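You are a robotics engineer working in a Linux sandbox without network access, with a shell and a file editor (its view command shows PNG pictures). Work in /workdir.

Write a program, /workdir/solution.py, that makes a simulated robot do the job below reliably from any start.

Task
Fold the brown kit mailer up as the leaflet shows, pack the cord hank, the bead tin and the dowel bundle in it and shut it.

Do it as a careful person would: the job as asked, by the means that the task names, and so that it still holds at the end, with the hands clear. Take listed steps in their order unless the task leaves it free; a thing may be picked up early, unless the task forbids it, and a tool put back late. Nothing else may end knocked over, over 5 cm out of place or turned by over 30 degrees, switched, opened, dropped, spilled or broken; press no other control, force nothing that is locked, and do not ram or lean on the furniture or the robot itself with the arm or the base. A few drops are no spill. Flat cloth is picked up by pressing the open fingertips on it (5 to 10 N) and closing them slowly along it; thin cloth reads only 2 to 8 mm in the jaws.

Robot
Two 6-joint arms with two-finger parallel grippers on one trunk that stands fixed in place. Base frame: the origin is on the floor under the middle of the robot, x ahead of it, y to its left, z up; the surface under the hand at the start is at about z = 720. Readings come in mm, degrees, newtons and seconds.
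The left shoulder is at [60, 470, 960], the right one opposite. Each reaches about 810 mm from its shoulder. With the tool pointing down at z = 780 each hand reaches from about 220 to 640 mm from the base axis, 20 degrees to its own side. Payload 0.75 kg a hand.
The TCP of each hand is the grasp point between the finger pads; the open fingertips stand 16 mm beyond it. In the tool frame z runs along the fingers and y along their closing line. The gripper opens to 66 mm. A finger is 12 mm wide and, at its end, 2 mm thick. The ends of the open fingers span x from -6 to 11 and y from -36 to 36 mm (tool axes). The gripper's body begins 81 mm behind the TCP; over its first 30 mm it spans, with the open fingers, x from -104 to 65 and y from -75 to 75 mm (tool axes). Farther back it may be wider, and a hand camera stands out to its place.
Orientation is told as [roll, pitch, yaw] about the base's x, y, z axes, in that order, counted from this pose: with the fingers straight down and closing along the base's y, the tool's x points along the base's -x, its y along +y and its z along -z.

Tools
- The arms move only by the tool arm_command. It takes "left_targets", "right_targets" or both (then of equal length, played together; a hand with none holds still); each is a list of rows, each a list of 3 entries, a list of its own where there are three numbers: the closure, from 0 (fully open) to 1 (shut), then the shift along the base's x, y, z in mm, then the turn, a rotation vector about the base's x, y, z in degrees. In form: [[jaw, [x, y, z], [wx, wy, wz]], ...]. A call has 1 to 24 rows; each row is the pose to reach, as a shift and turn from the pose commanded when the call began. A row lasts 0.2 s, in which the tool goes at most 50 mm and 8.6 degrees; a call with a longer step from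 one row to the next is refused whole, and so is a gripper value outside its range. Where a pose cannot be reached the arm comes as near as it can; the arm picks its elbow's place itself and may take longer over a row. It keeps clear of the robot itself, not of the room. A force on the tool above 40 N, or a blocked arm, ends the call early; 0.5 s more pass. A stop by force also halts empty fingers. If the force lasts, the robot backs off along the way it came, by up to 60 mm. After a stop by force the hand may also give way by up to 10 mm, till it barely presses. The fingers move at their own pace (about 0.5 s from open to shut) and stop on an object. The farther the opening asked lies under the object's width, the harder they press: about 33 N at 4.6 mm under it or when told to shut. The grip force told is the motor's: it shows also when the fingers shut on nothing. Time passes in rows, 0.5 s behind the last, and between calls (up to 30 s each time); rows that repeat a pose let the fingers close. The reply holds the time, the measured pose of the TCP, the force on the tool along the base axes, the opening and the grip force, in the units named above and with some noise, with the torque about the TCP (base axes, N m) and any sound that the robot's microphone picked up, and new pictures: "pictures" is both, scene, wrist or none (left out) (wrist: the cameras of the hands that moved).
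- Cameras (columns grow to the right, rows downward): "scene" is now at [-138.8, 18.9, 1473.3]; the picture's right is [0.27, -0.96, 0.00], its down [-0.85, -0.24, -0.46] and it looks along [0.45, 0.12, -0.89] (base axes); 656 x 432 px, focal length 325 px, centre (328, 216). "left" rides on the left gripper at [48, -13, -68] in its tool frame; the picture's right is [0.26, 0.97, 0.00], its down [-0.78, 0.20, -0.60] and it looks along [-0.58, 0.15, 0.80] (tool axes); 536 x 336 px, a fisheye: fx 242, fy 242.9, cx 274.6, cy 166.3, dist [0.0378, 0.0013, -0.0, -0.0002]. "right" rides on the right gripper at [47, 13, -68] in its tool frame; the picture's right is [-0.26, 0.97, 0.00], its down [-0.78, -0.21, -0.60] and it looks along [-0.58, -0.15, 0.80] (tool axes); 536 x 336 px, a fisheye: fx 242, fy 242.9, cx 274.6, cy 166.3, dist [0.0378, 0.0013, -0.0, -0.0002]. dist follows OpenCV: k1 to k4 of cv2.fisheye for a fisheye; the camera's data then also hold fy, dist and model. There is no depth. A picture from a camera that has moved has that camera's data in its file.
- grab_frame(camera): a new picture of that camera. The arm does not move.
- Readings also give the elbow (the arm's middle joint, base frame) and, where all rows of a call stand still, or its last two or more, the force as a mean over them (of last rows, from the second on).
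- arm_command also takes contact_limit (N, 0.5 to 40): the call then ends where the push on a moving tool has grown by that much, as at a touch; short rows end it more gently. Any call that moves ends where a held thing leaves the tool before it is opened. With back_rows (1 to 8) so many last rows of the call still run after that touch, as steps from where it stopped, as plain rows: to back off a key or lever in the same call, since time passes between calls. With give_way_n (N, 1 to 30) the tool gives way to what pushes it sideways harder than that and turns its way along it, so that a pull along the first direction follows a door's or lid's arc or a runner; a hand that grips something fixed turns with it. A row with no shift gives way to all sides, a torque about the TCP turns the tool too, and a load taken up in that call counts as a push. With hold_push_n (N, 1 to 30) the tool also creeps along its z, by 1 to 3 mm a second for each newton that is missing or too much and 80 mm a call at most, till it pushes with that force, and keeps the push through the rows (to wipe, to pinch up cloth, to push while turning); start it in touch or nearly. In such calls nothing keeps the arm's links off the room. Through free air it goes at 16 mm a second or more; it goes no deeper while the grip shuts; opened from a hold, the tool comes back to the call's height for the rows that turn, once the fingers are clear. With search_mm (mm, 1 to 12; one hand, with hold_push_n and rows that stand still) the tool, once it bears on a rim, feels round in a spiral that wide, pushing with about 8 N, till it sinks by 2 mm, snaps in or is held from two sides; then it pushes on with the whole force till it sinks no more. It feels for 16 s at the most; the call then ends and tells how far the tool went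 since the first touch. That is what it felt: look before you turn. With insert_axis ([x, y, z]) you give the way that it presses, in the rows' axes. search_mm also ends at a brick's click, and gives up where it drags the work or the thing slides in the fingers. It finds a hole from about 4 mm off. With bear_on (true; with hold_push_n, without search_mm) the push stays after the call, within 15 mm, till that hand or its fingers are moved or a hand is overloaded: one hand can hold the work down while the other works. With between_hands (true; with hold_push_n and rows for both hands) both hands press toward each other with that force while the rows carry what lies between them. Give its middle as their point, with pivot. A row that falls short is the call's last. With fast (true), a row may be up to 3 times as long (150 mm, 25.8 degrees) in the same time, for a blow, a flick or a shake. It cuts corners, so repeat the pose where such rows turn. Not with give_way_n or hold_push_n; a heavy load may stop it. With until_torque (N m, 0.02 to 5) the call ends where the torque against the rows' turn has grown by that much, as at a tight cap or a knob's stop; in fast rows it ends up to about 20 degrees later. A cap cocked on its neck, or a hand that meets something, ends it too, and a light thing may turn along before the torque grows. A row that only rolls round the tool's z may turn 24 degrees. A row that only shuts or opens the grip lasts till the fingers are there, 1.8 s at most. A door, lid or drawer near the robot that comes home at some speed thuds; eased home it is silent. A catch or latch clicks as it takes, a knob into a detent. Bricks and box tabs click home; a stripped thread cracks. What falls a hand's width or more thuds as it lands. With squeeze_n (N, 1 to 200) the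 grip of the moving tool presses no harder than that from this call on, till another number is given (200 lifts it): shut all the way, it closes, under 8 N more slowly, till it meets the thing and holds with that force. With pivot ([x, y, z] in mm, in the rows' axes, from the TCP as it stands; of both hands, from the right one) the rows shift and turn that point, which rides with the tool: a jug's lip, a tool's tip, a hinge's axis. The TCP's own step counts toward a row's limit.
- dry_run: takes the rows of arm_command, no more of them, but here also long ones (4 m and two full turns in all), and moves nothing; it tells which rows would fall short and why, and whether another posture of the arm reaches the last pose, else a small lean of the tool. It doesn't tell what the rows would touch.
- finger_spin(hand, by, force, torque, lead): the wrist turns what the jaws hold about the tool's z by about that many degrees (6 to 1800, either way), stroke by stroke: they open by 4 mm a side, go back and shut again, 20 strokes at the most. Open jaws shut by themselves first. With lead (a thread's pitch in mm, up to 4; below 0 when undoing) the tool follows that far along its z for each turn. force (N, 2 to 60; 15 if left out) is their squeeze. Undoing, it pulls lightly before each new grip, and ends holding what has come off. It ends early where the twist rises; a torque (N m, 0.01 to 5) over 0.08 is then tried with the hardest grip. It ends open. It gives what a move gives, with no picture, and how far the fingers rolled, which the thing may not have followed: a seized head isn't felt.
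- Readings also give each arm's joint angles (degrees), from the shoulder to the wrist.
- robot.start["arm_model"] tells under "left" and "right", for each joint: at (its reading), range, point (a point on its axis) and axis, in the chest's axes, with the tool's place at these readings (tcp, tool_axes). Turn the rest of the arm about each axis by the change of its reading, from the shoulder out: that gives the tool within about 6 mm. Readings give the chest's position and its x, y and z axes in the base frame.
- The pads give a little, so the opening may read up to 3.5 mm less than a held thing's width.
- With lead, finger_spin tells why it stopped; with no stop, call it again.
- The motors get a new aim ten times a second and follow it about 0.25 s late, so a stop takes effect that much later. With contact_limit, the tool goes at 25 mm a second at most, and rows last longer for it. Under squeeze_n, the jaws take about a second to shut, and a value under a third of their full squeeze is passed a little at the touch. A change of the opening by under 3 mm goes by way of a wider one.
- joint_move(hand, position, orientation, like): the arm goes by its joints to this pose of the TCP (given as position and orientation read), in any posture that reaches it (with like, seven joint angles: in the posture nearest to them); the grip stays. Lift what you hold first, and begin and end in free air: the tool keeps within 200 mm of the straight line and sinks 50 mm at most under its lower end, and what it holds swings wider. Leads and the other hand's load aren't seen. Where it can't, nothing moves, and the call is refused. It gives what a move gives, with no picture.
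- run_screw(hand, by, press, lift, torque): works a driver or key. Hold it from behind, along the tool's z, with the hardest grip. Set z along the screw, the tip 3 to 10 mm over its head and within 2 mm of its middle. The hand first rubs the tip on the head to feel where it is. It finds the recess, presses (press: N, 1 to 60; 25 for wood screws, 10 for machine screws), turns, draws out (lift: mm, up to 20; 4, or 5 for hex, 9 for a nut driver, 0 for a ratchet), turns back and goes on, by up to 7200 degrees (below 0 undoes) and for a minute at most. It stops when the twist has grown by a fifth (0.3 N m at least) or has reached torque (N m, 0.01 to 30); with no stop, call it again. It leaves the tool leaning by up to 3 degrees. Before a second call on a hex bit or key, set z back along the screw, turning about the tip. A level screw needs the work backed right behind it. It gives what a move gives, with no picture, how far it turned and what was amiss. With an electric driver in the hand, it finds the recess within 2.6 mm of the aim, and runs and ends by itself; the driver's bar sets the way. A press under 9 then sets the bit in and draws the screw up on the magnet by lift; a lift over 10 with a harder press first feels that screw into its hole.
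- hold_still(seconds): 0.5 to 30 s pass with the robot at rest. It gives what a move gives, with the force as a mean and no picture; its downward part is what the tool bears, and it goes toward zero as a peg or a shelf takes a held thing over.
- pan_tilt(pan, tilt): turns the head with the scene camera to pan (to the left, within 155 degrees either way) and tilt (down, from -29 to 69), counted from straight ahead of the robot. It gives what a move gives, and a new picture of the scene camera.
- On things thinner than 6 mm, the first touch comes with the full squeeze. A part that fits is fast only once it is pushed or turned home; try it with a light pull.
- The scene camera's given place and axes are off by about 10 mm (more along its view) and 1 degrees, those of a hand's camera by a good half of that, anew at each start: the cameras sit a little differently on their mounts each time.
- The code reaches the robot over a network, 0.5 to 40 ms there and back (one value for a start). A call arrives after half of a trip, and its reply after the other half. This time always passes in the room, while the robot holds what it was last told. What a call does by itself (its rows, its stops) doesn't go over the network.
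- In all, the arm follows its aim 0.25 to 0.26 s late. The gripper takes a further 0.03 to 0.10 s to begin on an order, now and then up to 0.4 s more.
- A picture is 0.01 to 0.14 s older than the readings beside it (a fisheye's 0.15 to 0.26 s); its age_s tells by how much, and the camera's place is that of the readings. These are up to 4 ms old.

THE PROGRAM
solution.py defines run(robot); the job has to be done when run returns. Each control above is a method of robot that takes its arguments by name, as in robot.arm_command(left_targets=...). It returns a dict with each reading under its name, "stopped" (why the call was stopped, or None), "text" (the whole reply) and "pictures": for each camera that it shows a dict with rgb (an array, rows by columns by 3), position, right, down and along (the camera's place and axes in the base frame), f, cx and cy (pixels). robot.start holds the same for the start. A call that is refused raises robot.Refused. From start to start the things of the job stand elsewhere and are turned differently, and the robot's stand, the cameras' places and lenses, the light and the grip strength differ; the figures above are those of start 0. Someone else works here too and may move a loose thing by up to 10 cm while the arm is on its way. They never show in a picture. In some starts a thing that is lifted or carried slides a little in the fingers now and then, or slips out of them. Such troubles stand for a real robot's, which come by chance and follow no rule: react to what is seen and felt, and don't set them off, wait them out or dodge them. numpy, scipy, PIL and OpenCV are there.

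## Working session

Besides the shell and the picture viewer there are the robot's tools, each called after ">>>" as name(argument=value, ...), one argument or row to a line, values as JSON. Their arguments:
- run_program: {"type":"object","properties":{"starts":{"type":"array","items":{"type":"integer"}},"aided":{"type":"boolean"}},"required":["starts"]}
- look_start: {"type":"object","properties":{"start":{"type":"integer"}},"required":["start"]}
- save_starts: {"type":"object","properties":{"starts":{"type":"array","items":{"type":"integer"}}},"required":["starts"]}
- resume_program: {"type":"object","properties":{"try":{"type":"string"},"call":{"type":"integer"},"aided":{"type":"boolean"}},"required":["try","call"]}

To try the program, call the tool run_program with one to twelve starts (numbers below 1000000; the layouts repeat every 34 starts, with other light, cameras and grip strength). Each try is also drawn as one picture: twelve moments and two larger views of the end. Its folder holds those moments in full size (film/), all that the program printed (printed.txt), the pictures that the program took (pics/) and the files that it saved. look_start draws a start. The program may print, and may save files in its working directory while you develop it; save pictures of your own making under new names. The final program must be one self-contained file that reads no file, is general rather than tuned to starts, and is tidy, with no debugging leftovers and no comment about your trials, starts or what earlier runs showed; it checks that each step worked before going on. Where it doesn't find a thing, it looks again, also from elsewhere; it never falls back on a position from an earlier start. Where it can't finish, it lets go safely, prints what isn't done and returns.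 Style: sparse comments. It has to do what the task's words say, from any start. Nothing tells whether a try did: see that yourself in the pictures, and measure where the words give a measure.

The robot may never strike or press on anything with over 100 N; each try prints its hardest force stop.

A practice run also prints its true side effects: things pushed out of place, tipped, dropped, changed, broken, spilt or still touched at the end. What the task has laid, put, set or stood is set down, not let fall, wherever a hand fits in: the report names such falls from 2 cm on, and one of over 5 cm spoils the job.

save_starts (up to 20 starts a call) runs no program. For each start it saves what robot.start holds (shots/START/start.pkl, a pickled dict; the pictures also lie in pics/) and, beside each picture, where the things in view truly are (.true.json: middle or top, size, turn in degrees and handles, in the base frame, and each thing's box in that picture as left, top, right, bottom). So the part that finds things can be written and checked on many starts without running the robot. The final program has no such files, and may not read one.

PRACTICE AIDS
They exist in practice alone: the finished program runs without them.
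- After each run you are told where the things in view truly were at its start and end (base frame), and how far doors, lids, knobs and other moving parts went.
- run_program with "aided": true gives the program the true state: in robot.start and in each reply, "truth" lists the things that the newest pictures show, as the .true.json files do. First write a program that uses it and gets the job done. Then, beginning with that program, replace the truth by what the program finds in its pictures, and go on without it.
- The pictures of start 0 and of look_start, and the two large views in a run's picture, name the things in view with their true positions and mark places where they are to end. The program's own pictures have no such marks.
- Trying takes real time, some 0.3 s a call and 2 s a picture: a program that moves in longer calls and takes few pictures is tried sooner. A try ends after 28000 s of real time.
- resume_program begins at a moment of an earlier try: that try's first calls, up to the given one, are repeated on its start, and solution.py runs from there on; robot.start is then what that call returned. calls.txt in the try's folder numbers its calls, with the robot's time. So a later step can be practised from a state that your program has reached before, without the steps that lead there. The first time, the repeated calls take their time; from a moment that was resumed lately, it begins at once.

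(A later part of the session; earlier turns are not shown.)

>>> resume_program(
  try="026_start14",
  call=57,
  aided=true,
)

```text
start 14: the program ran to its end; ended at 125 s after 7 calls; force stops 0; side effects: kit box is still touched; picture: runs/028_start14/film.png
truly, at the start (base frame, mm): brown kit mailer middle [343.0, 16.0, 721.0], turned -91.0 degrees; cord hank middle [587.0, 211.0, 730.0], turned -115.0 degrees; brown kit mailer inside top [347.0, 16.0, 723.0], turned -91.0 degrees; bead tin middle [462.0, 215.0, 730.0], turned 17.0 degrees; dowel bundle middle [479.0, -205.0, 728.0], turned -31.0 degrees; brown kit mailer right back ear middle [423.0, -99.0, 721.0], turned to 0.0 degrees (shut 90.0, open 0.0); brown kit mailer right outer wall middle [341.0, -107.0, 721.0], turned to -0.0 degrees (shut 90.0, open 0.0); brown kit mailer right wall top middle [340.0, -139.0, 721.0], turned to 0.0 degrees (shut 90.0, open 0.0); brown kit mailer right inner wall middle [339.0, -171.0, 721.0], turned to 0.0 degrees (shut 90.0, open 0.0); brown kit mailer right lid wing middle [506.0, -91.0, 721.0], turned to 0.0 degrees (shut 90.0, open 0.0); brown kit mailer back wall middle [427.0, 14.0, 721.0], turned to -0.0 degrees (shut 90.0, open 0.0); brown kit mailer right front ear middle [259.0, -96.0, 721.0], turned to -0.0 degrees (shut 90.0, open 0.0); brown kit mailer left wall top middle [347.0, 171.0, 721.0], turned to 0.0 degrees (shut 90.0, open 0.0); brown kit mailer left inner wall middle [347.0, 202.0, 721.0], turned to 0.0 degrees (shut 90.0, open 0.0); brown kit mailer left outer wall middle [346.0, 138.0, 721.0], turned to -0.0 degrees (shut 90.0, open 0.0); brown kit mailer lid middle [508.0, 12.0, 721.0], turned to -0.0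 degrees (shut 90.0, open 0.0)
truly, at the end (base frame, mm): brown kit mailer middle [393.0, 11.0, 721.0], turned -91.0 degrees; cord hank middle [587.0, 211.0, 730.0], turned -115.0 degrees; brown kit mailer inside top [397.0, 11.0, 723.0], turned -91.0 degrees; bead tin middle [466.0, 215.0, 730.0], turned 18.0 degrees; dowel bundle middle [492.0, -207.0, 728.0], turned -34.0 degrees; brown kit mailer front wall middle [310.0, 12.0, 722.0], turned to 0.1 degrees (shut 90.0, open 0.0); brown kit mailer right front ear middle [310.0, -102.0, 722.0], turned to 0.0 degrees (shut 90.0, open 0.0); brown kit mailer back wall middle [452.0, 10.0, 750.0], turned to 79.7 degrees (shut 90.0, open 0.0); brown kit mailer left outer wall middle [394.0, 133.0, 721.0], turned to 0.0 degrees (shut 90.0, open 0.0); brown kit mailer right outer wall middle [391.0, -112.0, 722.0], turned to 0.0 degrees (shut 90.0, open 0.0); brown kit mailer left back ear middle [453.0, 124.0, 749.0], turned to -1.1 degrees (shut 90.0, open 0.0); brown kit mailer left front ear middle [312.0, 125.0, 722.0], turned to 0.6 degrees (shut 90.0, open 0.0); brown kit mailer right wall top middle [391.0, -144.0, 722.0], turned to 1.0 degrees (shut 90.0, open 0.0); brown kit mailer right back ear middle [451.0, -103.0, 749.0], turned to -1.1 degrees (shut 90.0, open 0.0); brown kit mailer lid middle [465.0, 10.0, 830.0], turned to 1.2 degrees (shut 90.0, open 0.0); brown kit mailer left lid wing middle [467.0, 113.0, 831.0], turned to 0.1 degrees (shut 90.0, open 0.0)
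truly, parts that move: brown kit mailer right back ear turns from 90 (shut) to 0 (open) degrees: 0 at the start, -1.1 to 0 on the way, -1.1 at the end; brown kit mailer right outer wall turns from 90 (shut) to 0 (open) degrees: -0 at the start, -0 to 0.1 on the way, 0 at the end; brown kit mailer right wall top turns from 90 (shut) to 0 (open) degrees: 0 at the start, 0 to 1 on the way, 1 at the end; brown kit mailer right inner wall turns from 90 (shut) to 0 (open) degrees: 0 at the start, 0 to 0 on the way, 0 at the end; brown kit mailer right lid wing turns from 90 (shut) to 0 (open) degrees: 0 at the start, 0 to 0 on the way, 0 at the end; brown kit mailer back wall turns from 90 (shut) to 0 (open) degrees: -0 at the start, -0 to 79.7 on the way, 79.7 at the end; brown kit mailer right front ear turns from 90 (shut) to 0 (open) degrees: -0 at the start, -0 to -0 on the way, 0 at the end; brown kit mailer left wall top turns from 90 (shut) to 0 (open) degrees: 0 at the start, 0 to 0 on the way, 0 at the end
```

```bash
cd /workdir; cut -c1-300 $(ls -d runs/* | tail -1)/out.txt
```

```text
 60 hold       box [393  11 721] -1 0 L[-5.9 22.7  3.8][ 1  8 32] R[-93.2 -57.7  39.7][-4 -7  1] B=80 Lid=1 lBE=-1 rBE=-1 rT=1
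   edge 58.4 2.1
 64 arc18      box [393  11 721] -1 0 L[-5.8 22.5  3.7][ 1  8 32] R[-51.9 -49.7  19.3][ 0  0 -7] B=80 Lid=1 lBE=-1 rBE=-1 rT=1
      angle 31 r -28.6 t 2.5
```

```bash
cd /workdir; ls; ls src dev runs; cat mk.py; cat src/a_geom.py
```

```text
__pycache__
build.sh
dev
mk.py
pics
runs
shots
solution.py
src
start0
tmp
dev:
base.py
dry.py
e1.py
e2.py
flatfit.py
hands.py
harness.py
lg.py
lib1.py
model.py
x1.py
x10.py
x2.py
x3.py
x4.py
x5.py
x6.py
x7.py
x8.py
x9.py

runs:
003_start4
004_start4
004_start8
005_start8
006_start14
007_start14
008_start14
009_start14
010_start14
011_start14
012_start14
013_start14
014_start14
015_start14
016_start14
017_start14
018_start14
019_start14
020_start14
021_start14
022_start14
023_start14
024_start14
025_start14
026_start14
027_start14
028_start14

src:
a_geom.py
b_view.py
c_blank.py
c_panels.py
d_job.py
#!/usr/bin/env python3
import sys,glob,base64,zlib,pickle,py_compile
exp=sys.argv[1]; cp=sys.argv[2] if len(sys.argv)>2 else None
s=''.join(open(f).read() for f in sorted(glob.glob('/workdir/src/*.py')))+open('/workdir/dev/harness.py').read()
s+='RESUME=%r\n'%(base64.b64encode(zlib.compress(open(cp,'rb').read())).decode() if cp else None)
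if cp: print('resume at call',pickle.load(open(cp,'rb'))[0])
s+=open('/workdir/dev/lib1.py').read()+open(f'/workdir/dev/{exp}.py').read()
open('/workdir/solution.py','w').write(s); py_compile.compile('/workdir/solution.py',doraise=True)
"""Folds a roll-end mailer, packs three things in it and shuts it. Lengths in mm, angles in degrees."""
from collections import namedtuple

import cv2
import numpy as np
from scipy.optimize import least_squares
from scipy.spatial.transform import Rotation

SIDE = {'left': 1, 'right': -1}
OTHER = {'left': 'right', 'right': 'left'}
DOWN = np.diag([-1., 1., -1.])
UP = np.array([0., 0., 1.])
TABLE = 720.
CARD = 2.8


class Trouble(Exception):
    pass


# ---------------------------------------------------------------- geometry

def vec(*a):
    return np.array(a, float)


def unit(v):
    v = np.asarray(v, float)
    return v / np.linalg.norm(v, axis=-1, keepdims=True)


def turn(w):
    return cv2.Rodrigues(np.radians(np.asarray(w, float)))[0]


def turn_of(R):
    return Rotation.from_matrix(R).as_rotvec(degrees=True)


def rx(a):
    return turn([a, 0, 0])


def ry(a):
    return turn([0, a, 0])


def rz(a):
    return turn([0, 0, a])


def sin(a):
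    return np.sin(np.radians(a))


def cos(a):
    return np.cos(np.radians(a))


def atan2(y, x):
    return np.degrees(np.arctan2(y, x))


def wrap(a, period=360):
    return (a + period / 2) % period - period / 2


# ---------------------------------------------------------------- arms

JOINT_LOW = vec(-175, -104, 2, -175, 8, -175)
JOINT_HIGH = vec(175, 70, 178, 175, 126, 175)
DEAD_BAND = vec(.16, .66, .37, .26, .19, .26)
SAG = vec(0, .85, .3, 0, 0, 0)
STIFFNESS = vec(1., 4.6, 4., .9, 3., .2)  # N m per degree
TIP = vec(3.5, 0, 15.6)

# A waypoint: the point between the fingertips, the tool's axes, the opening and a force to exert there.
Way = namedtuple('Way', 'p R jaw push', defaults=(None, np.zeros(3)))


def shoulder(hand):
    return vec(60, 470 * SIDE[hand], 960)


def forward(hand, q):
    s = SIDE[hand]
    R = rz(-s * q[0]) @ ry(q[1])
    p = shoulder(hand) + R @ vec(60, 0, 300)
    R = R @ ry(q[2])
    p = p + 300 * R[:, 2]
    R = R @ rz(-s * q[3]) @ ry(q[4]) @ rz(-s * q[5])
    return p + 200 * R[:, 2], R


def inverse(hand, p, R):
    s = SIDE[hand]
    w = p - 200 * R[:, 2] - shoulder(hand)
    upper, flat, d = np.hypot(60, 300), np.hypot(w[0], w[1]), np.linalg.norm(w)
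    heading, rise = atan2(w[1], w[0]), atan2(flat, w[2])
    q1 = rise - np.degrees(np.arccos(min(1, (upper ** 2 + d * d - 9e4) / (2 * upper * d)))) - 11.31
    fore = rise + np.degrees(np.arccos(min(1, (9e4 + d * d - upper ** 2) / (600 * d))))
    M = (rz(heading) @ ry(fore)).T @ R
    return vec(-s * heading, q1, fore - q1, -s * atan2(M[1, 2], M[0, 2]),
               np.degrees(np.arccos(np.clip(M[2, 2], -1, 1))), -s * atan2(M[2, 1], -M[2, 0]))


def read_pose(reply, hand):
    R = Rotation.from_euler('xyz', reply[hand + '_orientation'], degrees=True).as_matrix() @ DOWN
    return np.array(reply[hand + '_position'], float), R


def camera_pose(picture):
    axes = np.array([picture['right'], picture['down'], picture['along']], float).T
    return np.array(picture['position'], float), Rotation.from_matrix(axes).as_matrix()


def subdivide(last, waypoints, step, swing):
    """Rows of waypoints, one for each hand, no longer than step and swing."""
    rows = []
    for points in waypoints:
        points = [b._replace(jaw=a.jaw) if b.jaw is None else b for a, b in zip(last, points)]
        legs = [(a, b, turn_of(b.R @ a.R.T)) for a, b in zip(last, points)]
        n = int(np.ceil(max(max(np.linalg.norm(b.p - a.p) / step, np.linalg.norm(w) / swing, 1) for a, b, w in legs) - 1e-3))
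        rows += [[Way(a.p + (b.p - a.p) * f, turn(w * f) @ a.R, a.jaw + (b.jaw - a.jaw) * f, a.push + (b.push - a.push) * f)
                  for a, b, w in legs] for f in np.arange(1, n + 1) / n]
        last = points
    return rows


class Arm:
    """One arm in true coordinates: undoes the joints' offsets, sag and friction."""

    def __init__(self, name, reply):
        self.name, self.side = name, SIDE[name]
        self.offset, self.mount, self.bias, self.lead = np.zeros(6), np.zeros(6), np.zeros(6), np.zeros(6)
        self.take(reply)
        self.sent = forward(name, self.q - SAG)
        self.aim = self.q.copy()
        self.jaw, self.push = self.gap, np.zeros(3)
        (p, R), (camera_p, camera_R) = read_pose(reply, name), camera_pose(reply['pictures'][name])
        self.seat = R.T @ (camera_p - p), R.T @ camera_R

    def take(self, reply):
        self.q = inverse(self.name, *read_pose(reply, self.name))
        self.gap = float(reply[self.name + '_finger_gap'])
        self.force = np.array(reply.get(self.name + '_mean force', reply[self.name + '_contact_force']), float)

    def pose(self, q=None):
        """The point between the fingertips and the tool's axes."""
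        p, R = forward(self.name, (self.q if q is None else q) + self.offset)
        return p + R @ TIP, R

    def joints(self, tip, R):
        return inverse(self.name, tip - R @ TIP, R) - self.offset

    def margin(self, tip, R):
        q = self.joints(tip, R)
        return min((q - JOINT_LOW).min(), (JOINT_HIGH - q).min())

    def jacobian(self, q):
        tip = self.pose(q)[0]
        return np.array([self.pose(q + step)[0] - tip for step in np.eye(6) * .01]) * 100

    def command(self, q, push):
        self.lead = np.clip(self.lead + (q - self.aim) / .12, -1, 1)
        self.aim, self.push = q, push
        strain = np.degrees(self.jacobian(q) @ push / 1000) / STIFFNESS if push.any() else 0
        return forward(self.name, q - SAG + self.bias + DEAD_BAND * self.lead + strain)

    def here(self):
        return Way(*self.pose(self.aim), self.jaw, self.push)


class Hands:
    def __init__(self, robot):
        self.robot, self.reply = robot, robot.start
        self.arms = {h: Arm(h, robot.start) for h in SIDE}

    def __getitem__(self, hand):
        return self.arms[hand]

    def take(self, reply):
        self.reply = reply
        for arm in self.arms.values():
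            arm.take(reply)
        return reply

    def move(self, paths, step=38., swing=7., rest=0, free=False, pictures='none', **options):
        """paths: hand -> waypoints (tip, axes, opening), as many for each hand. free: nothing is touched."""
        arms = [self[h] for h in paths]
        dense = subdivide([a.here() for a in arms], zip(*paths.values()), step, swing)
        dense += [dense[-1]] * rest
        for i, arm in enumerate(arms):
            if min(arm.margin(*points[i][:2]) for points in dense) < 0:
                raise Trouble("a place is out of the %s hand's reach" % arm.name)
            if free:
                arm.aim = arm.q.copy()
        rows = [[Way(*a.command(a.joints(w.p, w.R), w.push), w.jaw) for a, w in zip(arms, points)] for points in dense]
        done = self.send(arms, subdivide([Way(*a.sent, a.jaw) for a in arms], rows, 49.5, 8.5), pictures, options)
        if done and free:
            for arm in arms:
                arm.bias += .7 * np.clip(arm.aim - arm.q, -1, 1) * (np.abs(arm.lead) > .9)
        return done

    def send(self, arms, rows, pictures, options):
        size = int(np.ceil(len(rows) / np.ceil(len(rows) / 24)))
        for first in range(0, len(rows), size):
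            part = list(zip(*rows[first:first + size]))
            targets = {a.name + '_targets': [[float(np.clip(1 - jaw / 66, 0, 1)), (p - a.sent[0]).tolist(),
                                              turn_of(R @ a.sent[1].T).tolist()] for p, R, jaw, _ in mine]
                       for a, mine in zip(arms, part)}
            reply = self.take(self.robot.arm_command(
                **targets, pictures=pictures if first + size >= len(rows) else 'none', **options))
            for arm, mine in zip(arms, part):
                arm.sent, arm.jaw = mine[-1][:2], mine[-1][2]
            if reply['stopped'] or 'out of reach' in reply['text']:
                for arm in self.arms.values():
                    if arm in arms or arm.force[2] < -.5 * arm.push[2]:
                        arm.sent, arm.aim = read_pose(reply, arm.name), arm.q.copy()
                        arm.bias, arm.lead, arm.push = np.zeros(6), np.zeros(6), np.zeros(3)
                return False
        return True

    def go(self, hand, *waypoints, **options):
        return self.move({hand: waypoints}, **options)

    def swing(self, goals, **options):
        """Through free air, joint by joint, so that the wrist unwinds the way that its range allows."""
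        ends = {h: (self[h].aim, self[h].joints(w.p, w.R)) for h, w in goals.items()}
        n = int(max(np.abs(b - a).max() for a, b in ends.values()) / 7.5) + 1
        return self.move({h: [Way(*self[h].pose(a + (b - a) * f), goals[h].jaw) for f in np.arange(1, n + 1) / n]
                          for h, (a, b) in ends.items()}, step=48, swing=8.4, free=True, **options)

    def settle(self, hands, within=.8, tries=3):
        for _ in range(tries):
            off = [h for h in hands if np.linalg.norm(self[h].pose()[0] - self[h].pose(self[h].aim)[0]) > within]
            if not off:
                break
            self.move({h: [self[h].here()] for h in off}, free=True)

    def look(self, camera):
        return View(self.robot.grab_frame(camera=camera)['pictures'][camera], self.arms.get(camera))
```

```bash
cd /workdir; cat src/d_job.py; cat dev/harness.py; cat dev/lib1.py
```

```text
# ---------------------------------------------------------------- the job

def attitude(side, lean=0., pitch=0., roll=0.):
    """Tool axes in the box frame. lean: fingers toward the box's middle; pitch: fingers toward the lid."""
    return rx(-side * lean) @ ry(-pitch) @ rz(-side * roll) @ DOWN


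class Job:
    def __init__(self, robot):
        self.robot, self.hands = robot, Hands(robot)
        self.box = None

    def pose(self, hand, at, lean=0., pitch=0., roll=0., jaw=0., push=(0, 0, 0), finger=None):
        """A waypoint from box coordinates whose y counts toward that hand's side.
        finger: a direction; the fingertip that lies that way goes to the place, not the point between them."""
        flip = vec(1, SIDE[hand], 1)
        at, R = flip * at, attitude(SIDE[hand], lean, pitch, roll)
        if finger is not None:
            at = at - R[:, 1] * np.sign(R[:, 1] @ (flip * finger)) * jaw / 2
        return Way(self.box(at), self.box.R @ R, jaw, self.box.R @ (flip * push))

    def rest(self, hands=SIDE, jaw=None):
        self.hands.move({h: [Way(vec(330, 330 * SIDE[h], 950), DOWN, jaw)] for h in hands}, free=True)

    def find_blank(self):
        self.rest(jaw=66)
        for pan, tilt in ((0, 58), (15, 64), (-15, 52)):
            reply = self.hands.take(self.robot.pan_tilt(pan=pan, tilt=tilt))
            self.scene = View(reply['pictures']['scene'])
            score, self.box, _ = search_blank(self.scene, (330, 0), 280, np.arange(-60, 61, 3))
            if score > .4:
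                return
        raise Trouble('the flat mailer is not to be seen')

    def calibrate(self):
        stations = [((0, 130, 150), 30, -10, 0), ((-10, 125, 90), 50, 0, 0), ((40, 130, 120), 15, 0, 90),
                    ((100, 120, 130), 20, 10, 120), ((10, 170, 70), 25, 20, 70), ((-20, 110, 110), 10, -15, 30)]
        views, matches = {h: [] for h in SIDE}, []
        for at, lean, pitch, roll in stations:
            paths = {}
            for h in SIDE:
                for out in range(0, 200, 15):
                    tip, R = self.pose(h, at, lean, pitch, roll)[:2]
                    tip = tip + out * unit(vec(-.3, SIDE[h], 0))
                    tip[0] += max(0, 215 - (tip - 150 * R[:, 2])[0])
                    if self.hands[h].margin(tip, R) > 6:
                        paths[h] = [Way(tip, R, 66)]
                        break
            self.hands.move(paths, rest=1, free=True, pictures='wrist')
            for h in paths:
                view = View(self.hands.reply['pictures'][h], self.hands[h])
                views[h].append(view)
                found = match_blank(view, self.box)
                if found:
                    matches.append((view, found))
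        fingers = [match_fingers(views[h]) for h in SIDE]
        self.box, misses = solve_calibration(self.hands, self.box, matches, fingers)
        note('calibrated', self.box.values(), misses, [(self.hands[h].offset, self.hands[h].mount) for h in SIDE])


import pickle, base64, zlib, traceback
np.set_printoptions(precision=1, suppress=True, linewidth=200)
def note(*a):
    with open('out.txt', 'a') as f: print(*a, file=f)
def short(n):
    n = n.replace('brown kit mailer', '').strip()
    return {'front wall':'F','back wall':'B','lid':'Lid','tuck flap':'Tuck'}.get(n) or n.replace('left ','l').replace('right ','r').replace('front ear','FE').replace('back ear','BE').replace('outer wall','O').replace('wall top','T').replace('inner wall','I').replace('lid wing','W')
class Spy:
    def __init__(s, robot, n=0):
        s._r, s.start, s.Refused, s.n, s.log, s.last = robot, robot.start, robot.Refused, n, [], robot.start
    def __getattr__(s, k):
        def call(**kw):
            r = getattr(s._r, k)(**kw); s.n += 1; s.last = dict(s.last, **r)
            s.log.append((s.n, k, kw, {a: b for a, b in r.items() if a != 'pictures'}))
            ex = [l for l in r['text'].split('\n') if not l.startswith(('left_','right_','chest','head','clock','right joints','left joints','stops so far','taken'))]
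            if ex: note('   !!', s.n, ex)
            return r
        return call
def truth(J):
    return {t['name']: t for t in J.robot.last.get('truth') or []}
def angles(J):
    return {short(n): t['now'] for n, t in truth(J).items() if 'now' in t}
def true_box(J):
    t = truth(J).get('brown kit mailer')
    return None if t is None else vec(t['centre'][0], t['centre'][1], t['yaw'] + 90)
def tell(J, tag=''):
    t = truth(J).get('brown kit mailer'); s = '%3d %-10s' % (J.robot.n, tag)
    if t: s += ' box %s %d %d' % (np.int32(t['centre']), t['yaw'] + 90, t['tilt'])
    for h in SIDE:
        a = J.hands[h]; s += ' %s%s%s' % (h[0].upper(), J.box.local(a.pose()[0]), np.int32(np.round(a.force @ J.box.R)))
    note(s, ' '.join('%s=%.0f' % kv for kv in sorted(angles(J).items()) if abs(kv[1]) > .6))
def snap(J, tag, *cams):
    for c in cams or ('scene',):
        v = J.hands.look(c); im = np.asarray(v.data['rgb'])[:, :, ::-1]
        cv2.imwrite('s_%03d_%s_%s.png' % (J.robot.n, tag, c), im)
        v2 = dict(v.__dict__); v2.pop('rgb'); v2.pop('red'); v2.pop('brown'); v2['arm'] = dict(v.arm.__dict__) if v.arm else None
        pickle.dump((v2, truth(J), J.box.values(), {h: dict(J.hands[h].__dict__) for h in SIDE}), open('s_%03d_%s_%s.pkl' % (J.robot.n, tag, c), 'wb'))
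def plain(o):
    if isinstance(o, Frame): return ('FRAME', o.values())
    return o
def checkpoint(J, tag):
    st = {k: plain(v) for k, v in J.__dict__.items() if k not in ('robot', 'hands', 'scene')}
    pickle.dump((J.robot.n, st, {h: J.hands[h].__dict__ for h in SIDE}), open('cp_%s.pkl' % tag, 'wb'))
    note('== checkpoint', tag, 'call', J.robot.n, 'clock', J.robot.last['clock'])
def begin(robot):
    if RESUME:
        arms = pickle.loads(zlib.decompress(base64.b64decode(RESUME)))[2]; robot.start['pictures'] = {h: dict(position=[0,0,0],right=[1,0,0],down=[0,1,0],along=[0,0,1]) for h in SIDE}
    J = Job(Spy(robot))
    if RESUME:
        J.robot.n, st, arms = pickle.loads(zlib.decompress(base64.b64decode(RESUME)))
        J.__dict__.update({k: Frame(*v[1]) if isinstance(v, tuple) and len(v) == 2 and isinstance(v[0], str) and v[0] == 'FRAME' else v for k, v in st.items()})
        for h in SIDE: J.hands[h].__dict__.update(arms[h])
    return J
def run(robot):
    J = begin(robot)
    try: main(J)
    except Exception: note(traceback.format_exc())
    pickle.dump(J.robot.log, open('log.pkl', 'wb'))
OUT=vec(0,1,0)
def tip(J,h,finger=None):
    A=J.hands[h]; p,R=A.pose(); fl=vec(1,SIDE[h],1)
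    if finger is not None: p=p+R[:,1]*np.sign(R[:,1]@(J.box.R@(fl*finger)))*A.jaw/2
    return J.box.local(p)*fl
def hold(J,h,at,lean,pitch=0,roll=0,f=14,high=30,brace=(0,0)):
    H=J.hands; P=J.pose
    H.go(h,P(h,(at[0],at[1],high),lean,pitch,roll),P(h,(at[0],at[1],10),lean,pitch,roll),free=True)
    H.go(h,P(h,(at[0],at[1],3),lean,pitch,roll),P(h,(at[0],at[1],3),lean,pitch,roll,push=(0,0,-f)),P(h,(at[0],at[1],3),lean,pitch,roll,push=(*brace,-f)),step=4); tell(J,'hold')
def lift(J,h,by=(0,0,30),jaw=None):
    w=J.hands[h].here(); w=w._replace(push=np.zeros(3))
    J.hands.go(h,w,w._replace(p=w.p+J.box.R@(vec(1,SIDE[h],1)*by),jaw=jaw),step=20)
def wait(J,s): J.hands.take(J.robot.hold_still(seconds=s))
def pry(J,h,hinge,u,L,att,top,f=8,jaw=56,brace=None):
    H=J.hands; hinge=vec(*hinge,0); u=vec(*u,0)
    def F(r,z,push=np.zeros(3)): return J.pose(h,hinge+r*u+z*UP,*att,jaw=jaw,push=push,finger=u)
    def where():
        p=tip(J,h,u)-hinge; return p@u,p[2]
    H.go(h,F(L+8,40),F(L+6,7),free=True)
    H.go(h,F(L+5,3),F(L+5,-1),step=4); z0=where()[1]-.8
    H.go(h,F(L,z0),F(L,z0,-5*u),step=4); L,z=where(); note('   edge %.1f %.1f'%(L,z))
    def G(a,t):
        r,n=u*cos(a)+UP*sin(a),UP*cos(a)-u*sin(a)
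        return F(L*cos(a),z0+L*sin(a),-f*r+t*n)
    a,t=0,2.5; first=[G(0,0)]
    for k in range(12):
        d=min(18,top+3-a)
        if not H.go(h,*first,*[G(a+d*s,t) for s in (1/3,2/3,1)],step=30): return None
        first=[]
        r,z=where(); b=atan2(z-z0,r); r=np.hypot(r,z-z0)
        tell(J,'arc%d'%(a+d)); note('      angle %.0f r %.1f t %.1f'%(b,r-L,t))
        t=np.clip(t+.08*(a+d-b)-.4,0,5); a=b
        if a>top-4 or r<L-5: break
    return a if r>L-5 else None
def cheat(J,off=(8.4,.7,.4)):
    b=true_box(J)
    if b is not None: old=J.box.values(); J.box=Frame(*(b+off)); note('   cheat',old,J.box.values())
def drag(J,goal,at=(0,150),f=9,att=(25,0,0)):
    H=J.hands; P=J.pose
    H.move({h:[P(h,(*at,50),*att),P(h,(*at,10),*att)] for h in SIDE},free=True)
    H.move({h:[P(h,(*at,3),*att),P(h,(*at,3),*att,push=(0,0,-f))] for h in SIDE},step=4); tell(J,'press')
    spots=np.array([J.box.local(H[h].pose()[0]) for h in SIDE]); aim=goal.values()
    for k in range(4):
        J.box=Frame(*aim)
        H.move({h:[P(h,(s[0],abs(s[1]),3),*att,push=(0,0,-f))] for h,s in zip(SIDE,spots)},step=8,swing=3)
        now=np.array([H[h].pose()[0] for h in SIDE]); d,d0=now[0]-now[1],spots[0]-spots[1]
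        yaw=atan2(d[1],d[0])-atan2(d0[1],d0[0]); c=now.mean(0)-rz(yaw)@spots.mean(0)
        J.box=Frame(c[0],c[1],yaw); tell(J,'drag'); note('    ',J.box.values())
        miss=goal.values()-J.box.values()
        if np.abs(miss*(1,1,2)).max()<3: break
        aim=aim+.8*miss
    H.move({h:[Way(*H[h].pose(),0,vec(0,0,-f)),Way(*H[h].pose(),0),Way(H[h].pose()[0]+25*UP,H[h].pose()[1],0)] for h in SIDE},step=12); tell(J,'dragged')
def station(J,**atts):
    J.hands.swing({h:J.pose(h,(-30,215,140),*a) for h,a in atts.items()})
```

```bash
cd /workdir; for f in x7 x8 x9 x10; do echo "--- $f"; cat dev/$f.py; done; cat src/c_panels.py; cat dev/model.py; cat dev/dry.py
```

```text
--- x7
def main(J):
    H=J.hands; h='right'; A=H[h]
    hold(J,'left',(10,35),30,0,f=12)
    for x,v0,L,key in ((-77,90,49,'rFE'),(77,90,50,'rBE')):
        def F(v,z,push=(0,0,0),lean=6): return J.pose(h,(x,v,z),lean,jaw=56,push=push,finger=OUT)
        e=v0+L
        H.go(h,F(e+8,40),F(e+6,7),free=True)
        H.go(h,F(e+5,3),F(e+5,-1),step=4); z0=low(J,h)[2]-.8
        H.go(h,F(e,z0),F(e,z0,(0,-5,0)),step=4); a=low(J,h); note('   edge',a,z0); L=a[1]-v0
        def G(a,f,t,dr=0,o=0):
            r=L-dr
            return F(v0+r*cos(a)+o*sin(a),z0+r*sin(a)-o*cos(a),(0,-f*cos(a)-t*sin(a),-f*sin(a)+t*cos(a)))
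        a,t,f=0,1.5,8
        H.go(h,G(0,f,0))
        for k in range(8):
            H.go(h,*[G(a+d,f,t) for d in (5,10,15)],step=30); p=low(J,h); b=atan2(p[2]-z0,p[1]-v0); r=np.hypot(p[2]-z0,p[1]-v0)
            tell(J,'arc%d'%(a+15)); note('      ',p,'angle %.0f r %.1f t %.1f'%(b,r-L,t))
            t=np.clip(t+.15*(a+15-b),0,6); a=b
            if a>70 or r<L-5: break
        if angles(J)[key]<55: H.go(h,F(v0+45,70)); continue
        H.go(h,G(90,0,2,11,2),step=10); tell(J,'90'); note('      ',low(J,h))
        top=116
        for dwell in ((0,4,10,30,60,120) if key=='rFE' else (0,0,0,0)):
            H.go(h,*[G(a,0,2,11,2) for a in list(range(90,top,10))+[top]],step=15); tell(J,'to%d'%top)
            t=dwell
            while t>0: H.take(J.robot.hold_still(seconds=min(t,30))); t-=30
            H.go(h,G(90,0,0,11,2),F(v0+45,38),step=15); tell(J,'   back %d'%dwell)
            if dwell<120: H.go(h,F(v0+35,22),F(v0+15,32),step=15)
        H.go(h,F(v0+45,70))
--- x8
def main(J):
    H=J.hands; h='right'; P=J.pose
    H.move({'left':[P('left',(120,120,90),35,jaw=0)],h:[P(h,(150,140,70),6,jaw=56)]},free=True)
    hold(J,'left',(165,40),35,f=13)
    a=pry(J,h,(176,82),(0,1),50,(6,0,0),42)
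    lift(J,h,(0,12,8)); lift(J,'left',(0,10,50)); tell(J,'pried')
    def S(y,z): return P(h,(176,y,z),45,0,-180,60,finger=OUT)
    H.move({'left':[P('left',(60,120,110),30,0,-90),P('left',(-10,70,60),40,10,-180)],h:[P(h,(150,160,130),25,0,-90,60),S(145,40)]},free=True)
    hold(J,'left',(-10,50),40,10,-180,f=17)
    H.go(h,S(143,12),free=True); H.go(h,S(140,5),free=True); tell(J,'beside')
    checkpoint(J,'wing')
    H.go(h,S(125,4),S(114,4),step=5); tell(J,'under')
    def B(b,y=None):
        n=vec(sin(b),0,-cos(b)); roll=-180+atan2(sin(b),cos(b)*sin(45))
        return P(h,vec(54+122*cos(b),np.interp(b,[2,20],[114,88]),122*sin(b))+np.interp(b,[0,30],[0,3])*n,45,0,roll,60,finger=n+vec(0,1e-3,0))
    for part in ((6,12,20),(30,45),(60,75,90)):
        H.go(h,*[B(b) for b in part],step=15); tell(J,'b%d'%part[-1])
    wait(J,3); H.go(h,B(70),B(50),step=20); tell(J,'back')
    lift(J,'left',(0,15,25)); hold(J,'left',(-5,155),35,0,-180,f=20)
    for part in ((65,80,95),(110,125),(140,152)):
        H.go(h,*[B(b) for b in part],step=15); tell(J,'b%d'%part[-1])
    wait(J,10); tell(J,'dwelt')
    H.go(h,*[B(b) for b in (135,120,105,90,80)],step=25); tell(J,'back')
    lift(J,h,(0,70,70)); lift(J,'left',(0,40,60)); tell(J,'free')
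    checkpoint(J,'back')
--- x9
def main(J):
    H=J.hands; h='right'; P=J.pose
    lift(J,'left',(0,0,15)); hold(J,'left',(-6,24),42,3,-180,f=21,high=18,brace=(-5,0))
    a=pry(J,h,(-54,32),(-1,0),57,(14,6,-90),88,f=7)
    if not a: return
    wait(J,3); lift(J,h,(-8,0,12)); tell(J,'pried')
    lift(J,'left',(0,15,25)); hold(J,'left',(-5,158),40,5,-180,f=20)
    def G(b,r=44,o=3):
        jaw=np.interp(b,[95,130],[56,26])
        return P(h,(-54-r*cos(b)-o*sin(b),50,1.4+r*sin(b)-o*cos(b)),np.interp(b,[95,130],[0,5]),np.interp(b,[70,130],[6,20]),-90,jaw,push=4*vec(sin(b),0,cos(b)),finger=(-1,0,0))
    H.go(h,P(h,(-105,50,62),0,6,-90,56,finger=(-1,0,0)),P(h,(-105,50,32),0,6,-90,56,finger=(-1,0,0)),free=True); tell(J,'behind')
    for part in ((70,85),(100,115,130),(140,150)):
        H.go(h,*[G(b) for b in part],step=12); tell(J,'b%d'%part[-1])
    wait(J,10); tell(J,'dwelt')
    H.go(h,*[G(b)._replace(push=np.zeros(3)) for b in (135,120,105,90,75)],step=25); tell(J,'back')
    lift(J,h,(0,0,45)); tell(J,'free')
    checkpoint(J,'front')
--- x10
def main(J):
    H=J.hands; h='right'; P=J.pose; hinge=vec(-54,58,0); u=vec(-1,0,0); L=57
    def F(r,z,push=np.zeros(3)): return J.pose(h,hinge+r*u+z*UP,0,6,-90,jaw=56,push=push,finger=u)
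    def where():
        p=tip(J,h,u)-hinge; return p@u,p[2]
    H.go(h,F(L+8,40),F(L+6,7),free=True)
    H.go(h,F(L+5,3),F(L+5,-1),step=4); z0=where()[1]-.8; tell(J,'down')
    H.go(h,F(L,z0),F(L,z0,-5*u),step=4); L,z=where(); tell(J,'edge')
    def G(a,t,f):
        r,n=u*cos(a)+UP*sin(a),UP*cos(a)-u*sin(a)
        return F(L*cos(a),z0+L*sin(a),-f*r+t*n)
    for a,t,f in ((0,0,6),(0,2,6),(0,4,6),(3,4,6),(6,4,6),(9,4,6),(12,4,6),(16,4,6),(20,4,6),(25,4,6),(30,4,6),(36,4,6),(42,4,6)):
        if not H.go(h,G(a,t,f)): break
        r,z=where(); tell(J,'%d %d %d'%(a,t,f)); note('       %.0f %.1f'%(atan2(z-z0,r),np.hypot(r,z-z0)-L),np.round(J.robot.last['left_ft_torque'],2)*100)


# ---------------------------------------------------------------- the hinged panels

def mirrored(half):
    return half + [(x, -y) for x, y in half[::-1]]


def panel_table():
    """name -> parent, a point of the crease, its axis and the outline, all as on the flat blank."""
    table = {
        'base': (None, (0, 0), (1, 0), mirrored([(-54, 93), (54, 93)])),
        'front': ('base', (-54, 0), (0, 1), mirrored([(-54, 90), (-111, 90)])),
        'back': ('base', (54, 0), (0, -1), mirrored([(54, 90), (112, 90)])),
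        'lid': ('back', (112, 0), (0, -1), mirrored([(112, 82), (216.7, 82)])),
        'tuck': ('lid', (216.7, 0), (0, -1), mirrored([(216.7, 79), (250, 79), (259, 76), (266, 69), (269, 58)]))}
    for hand, s in SIDE.items():
        for name, parent, y, outline in (
                ('front ear', 'front', 90, [(-57, 90), (-61, 139), (-93, 139), (-108, 114), (-109, 90)]),
                ('back ear', 'back', 90, [(57, 90), (61, 139), (93, 139), (108, 114), (109, 90)]),
                ('outer', 'base', 93.2, [(-55, 93.2), (-55, 151.2), (55, 151.2), (55, 93.2)]),
                ('top', hand + ' outer', 151.2, [(-51, 151.2), (-51, 158.1), (51, 158.1), (51, 151.2)]),
                ('inner', hand + ' top', 158.1, [(-51, 158.1), (-48, 213), (48, 213), (51, 158.1)]),
                ('wing', 'lid', 82, [(114, 82), (116, 94), (122, 105), (135, 116), (159, 132), (192, 132), (211, 82)])):
            table[hand + ' ' + name] = (parent, (0, s * y), (s, 0), [(x, s * y) for x, y in outline])
    return {name: (parent, vec(*at, CARD / 2), vec(*axis, 0), np.c_[outline, np.full(len(outline), CARD / 2)])
            for name, (parent, at, axis, outline) in table.items()}


PANELS = panel_table()


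def folded(angles):
    """name -> shift and turn that take a panel from the flat blank to its place."""
    places = {None: (np.zeros(3), np.eye(3))}
    for name, (parent, at, axis, _) in PANELS.items():
        p, R = places[parent]
        bend = turn(axis * angles.get(name, 0.))
        places[name] = p + R @ (at - bend @ at), R @ bend
    del places[None]
    return places
import glob, pickle
exec(''.join(open(f).read() for f in sorted(glob.glob('/workdir/src/*.py'))))
from scipy.spatial import cKDTree, ConvexHull
np.set_printoptions(precision=1, suppress=True, linewidth=200)
def note(*a): print(*a)
def loft(secs):
    "secs: (z,x0,x1,y0,y1)"
    return np.array([(x,y,z) for z,x0,x1,y0,y1 in secs for x in (x0,x1) for y in (y0,y1)],float)
def parts(hand,gap):
    g=gap/2; out={}
    for s,n in ((1,'f+'),(-1,'f-')):
        out[n]=loft([(15.6,-1.2,8.3,s*(g-.4),s*(g+1.1)),(-30,-17,19,s*(g+3.6),s*(g+17.3))])
        out['r'+n[1]]=loft([(-30,-17,19,s*(g+3.6),s*(g+17.3)),(-55,-24,31,s*(g+4),s*(g+26)),(-81,-24,25,s*(g+4),s*(g+28))])
    c=-13*SIDE[hand]
    out['rail']=loft([(-81,-30,22,-75,75),(-111,-30,22,-75,75)])
    out['house']=loft([(-95,-104,0,-26,26),(-142,-104,0,-26,26)])
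    out['cam']=loft([(-64,40,66,c-17,c+17),(-95,20,66,c-17,c+17)])
    out['wrist']=loft([(-111,-36,36,-36,36),(-235,-36,36,-36,36)])
    return out
_c={}
def surface(V,d=4.):
    h=ConvexHull(V); P=[]
    for a,b,c in V[h.simplices]:
        n=int(max(np.linalg.norm(b-a),np.linalg.norm(c-a),np.linalg.norm(c-b))/d)+1
        i,j=np.meshgrid(np.arange(n+1),np.arange(n+1)); k=i+j<=n
        P.append(a+np.outer(i[k]/n,b-a)+np.outer(j[k]/n,c-a))
    P=np.vstack(P); _,u=np.unique(np.round(P/(d*.7)),axis=0,return_index=True)
    return np.vstack([P[u],V])
def cloud(hand,w):
    k=(hand,int(round(w.jaw or 0)))
    if k not in _c: _c[k]={n:surface(V,2.5 if n[0]=='f' else 5.) for n,V in parts(hand,k[1]).items()}
    return {n:w.p+(P-TIP)@w.R.T for n,P in _c[k].items()}
def to_panel(P,name,place):
    p,R=place; L=(P-p)@R; poly=PANELS[name][3][:,:2]
    d=np.full(len(P),1e9); ins=np.ones(len(P),bool); e0,e1=poly[1]-poly[0],poly[2]-poly[1]; sg=np.sign(e0[0]*e1[1]-e0[1]*e1[0])
    for a,b in zip(poly,np.roll(poly,-1,0)):
        t=b-a; u=np.clip((L[:,:2]-a)@t/(t@t),0,1); d=np.minimum(d,np.linalg.norm(L[:,:2]-a-u[:,None]*t,axis=1))
        ins&=sg*(t[0]*(L[:,1]-a[1])-t[1]*(L[:,0]-a[0]))>=0
    d[ins]=0
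    return np.hypot(d,np.maximum(np.abs(L[:,2]-1.4)-1.4,0))
class FakeArm(Arm):
    def __init__(s,n): s.name,s.side,s.offset=n,SIDE[n],np.zeros(6)
class FakeJob(Job):
    def __init__(s,box): s.box=box; s.hands={h:FakeArm(h) for h in SIDE}
def check(J,ways,angles={},lim=10,tag=''):
    "ways: hand->Way (base frame)"
    pl=folded(angles); C={h:cloud(h,w) for h,w in ways.items()}; s=tag
    for h,w in ways.items():
        s+=' |%s m%.0f'%(h[0],J.hands[h].margin(w.p,w.R))
        for n,P in C[h].items():
            L=J.box.local(P)
            if n[0]!='f' and L[:,2].min()<lim+10: s+=' %s/table %.0f'%(n,L[:,2].min())
            deck=np.hypot(np.maximum(P[:,0]-150,0),np.maximum(P[:,2]-895,0)).min()
            if deck<25: s+=' %s/deck %.0f'%(n,deck)
            for k in PANELS:
                if abs(pl[k][1][2,2]-1)<1e-6 and abs(pl[k][0][2])<1e-6: continue
                d=to_panel(L,k,pl[k]).min()
                if d<lim: s+=' %s/%s %.0f'%(n,k.replace('left ','l').replace('right ','r').replace(' ',''),d)
    if len(C)==2:
        A,B=(np.vstack(list(c.values())) for c in C.values()); s+=' |hh %.0f'%cKDTree(A).query(B)[0].min()
    print(s)
def draw(J,ways,angles={},size=330,k=.62,extra=()):
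    pl=folded(angles); faces=[]
    for n,(p,R) in pl.items(): faces.append((p+PANELS[n][3]@R.T,(110,160,200)))
    for h,w in ways.items():
        for n,V in parts(h,w.jaw or 0).items():
            V=J.box.local(w.p+(V-TIP)@w.R.T)
            for t in ConvexHull(V).simplices: faces.append((V[t],(200,120,90) if h=='left' else (90,110,210)))
    ims=[]
    for r,u,o in (((0,-1,0),(0,0,1),.85),((1,0,0),(0,0,1),.85),((0,-1,0),(1,0,0),.58)):
        r,u=vec(*r),vec(*u); f=np.cross(u,r); im=np.full((size,size,3),255,np.uint8)
        for V,c in sorted(faces,key=lambda a:-(a[0]@f).mean()):
            px=np.int32(np.c_[size/2+k*V@r,size*o-k*V@u]*16); n=unit(np.cross(V[1]-V[0],V[2]-V[0])+1e-9)
            cv2.fillPoly(im,[px],[int(x*(.6+.4*abs(n@unit(f+.4*r-.6*u)))) for x in c],cv2.LINE_AA,4)
            if c[2]==200: cv2.polylines(im,[px],True,(20,60,90),1,cv2.LINE_AA,4)
        ims.append(im)
    return np.hstack(ims)
# offline pass of an experiment: ideal arms, no contact; reports reach problems and hand clearances
import sys,pickle,re
src=open('/workdir/solution.py').read(); G={'__name__':'dry'}; exec(compile(src,'solution.py','exec'),G)
import numpy as np
from scipy.spatial.transform import Rotation
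M={}; exec(open('/workdir/dev/model.py').read(),M)
st=pickle.load(open('/workdir/shots/14/start.pkl','rb'))
class R:
    Refused=Exception
    def __init__(s): s.start=dict(st); s.J=None; s.r=dict(st); s.clock=0; s.worst=(1e9,)
    def arm_command(s,**kw):
        J=s.J; n=0
        for h in ('left','right'):
            a=J.hands[h]; q=a.aim; p,Rm=G['forward'](h,q)
            s.r[h+'_position']=p; s.r[h+'_orientation']=Rotation.from_matrix(Rm@G['DOWN']).as_euler('xyz',degrees=True)
            if h+'_targets' in kw: s.r[h+'_finger_gap']=66*(1-kw[h+'_targets'][-1][0]); n=len(kw[h+'_targets'])
        s.clock+=.5+.2*n
        C=[np.vstack(list(M['cloud'](h,J.hands[h].here()).values())) for h in ('left','right')]
        d=M['cKDTree'](C[0]).query(C[1])[0].min()
        if d<25: print('call',J.robot.n+1,'hands %.0f apart'%d)
        return dict(s.r,stopped=None,text='clock',clock=s.clock,truth=None,pictures={})
    def hold_still(s,seconds): s.clock+=seconds; return dict(s.r,stopped=None,text='clock',clock=s.clock,pictures={})
r=R(); out=[]
G['note']=lambda *a: out.append(' '.join(map(str,a))); G['checkpoint']=G['snap']=lambda *a: None
J=r.J=G['begin'](r)
try: G['main'](J); print('dry run ok, %.0f s'%r.clock)
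except Exception:
    import traceback; print('\n'.join(out[-2:])); print(traceback.format_exc()[-900:])
```

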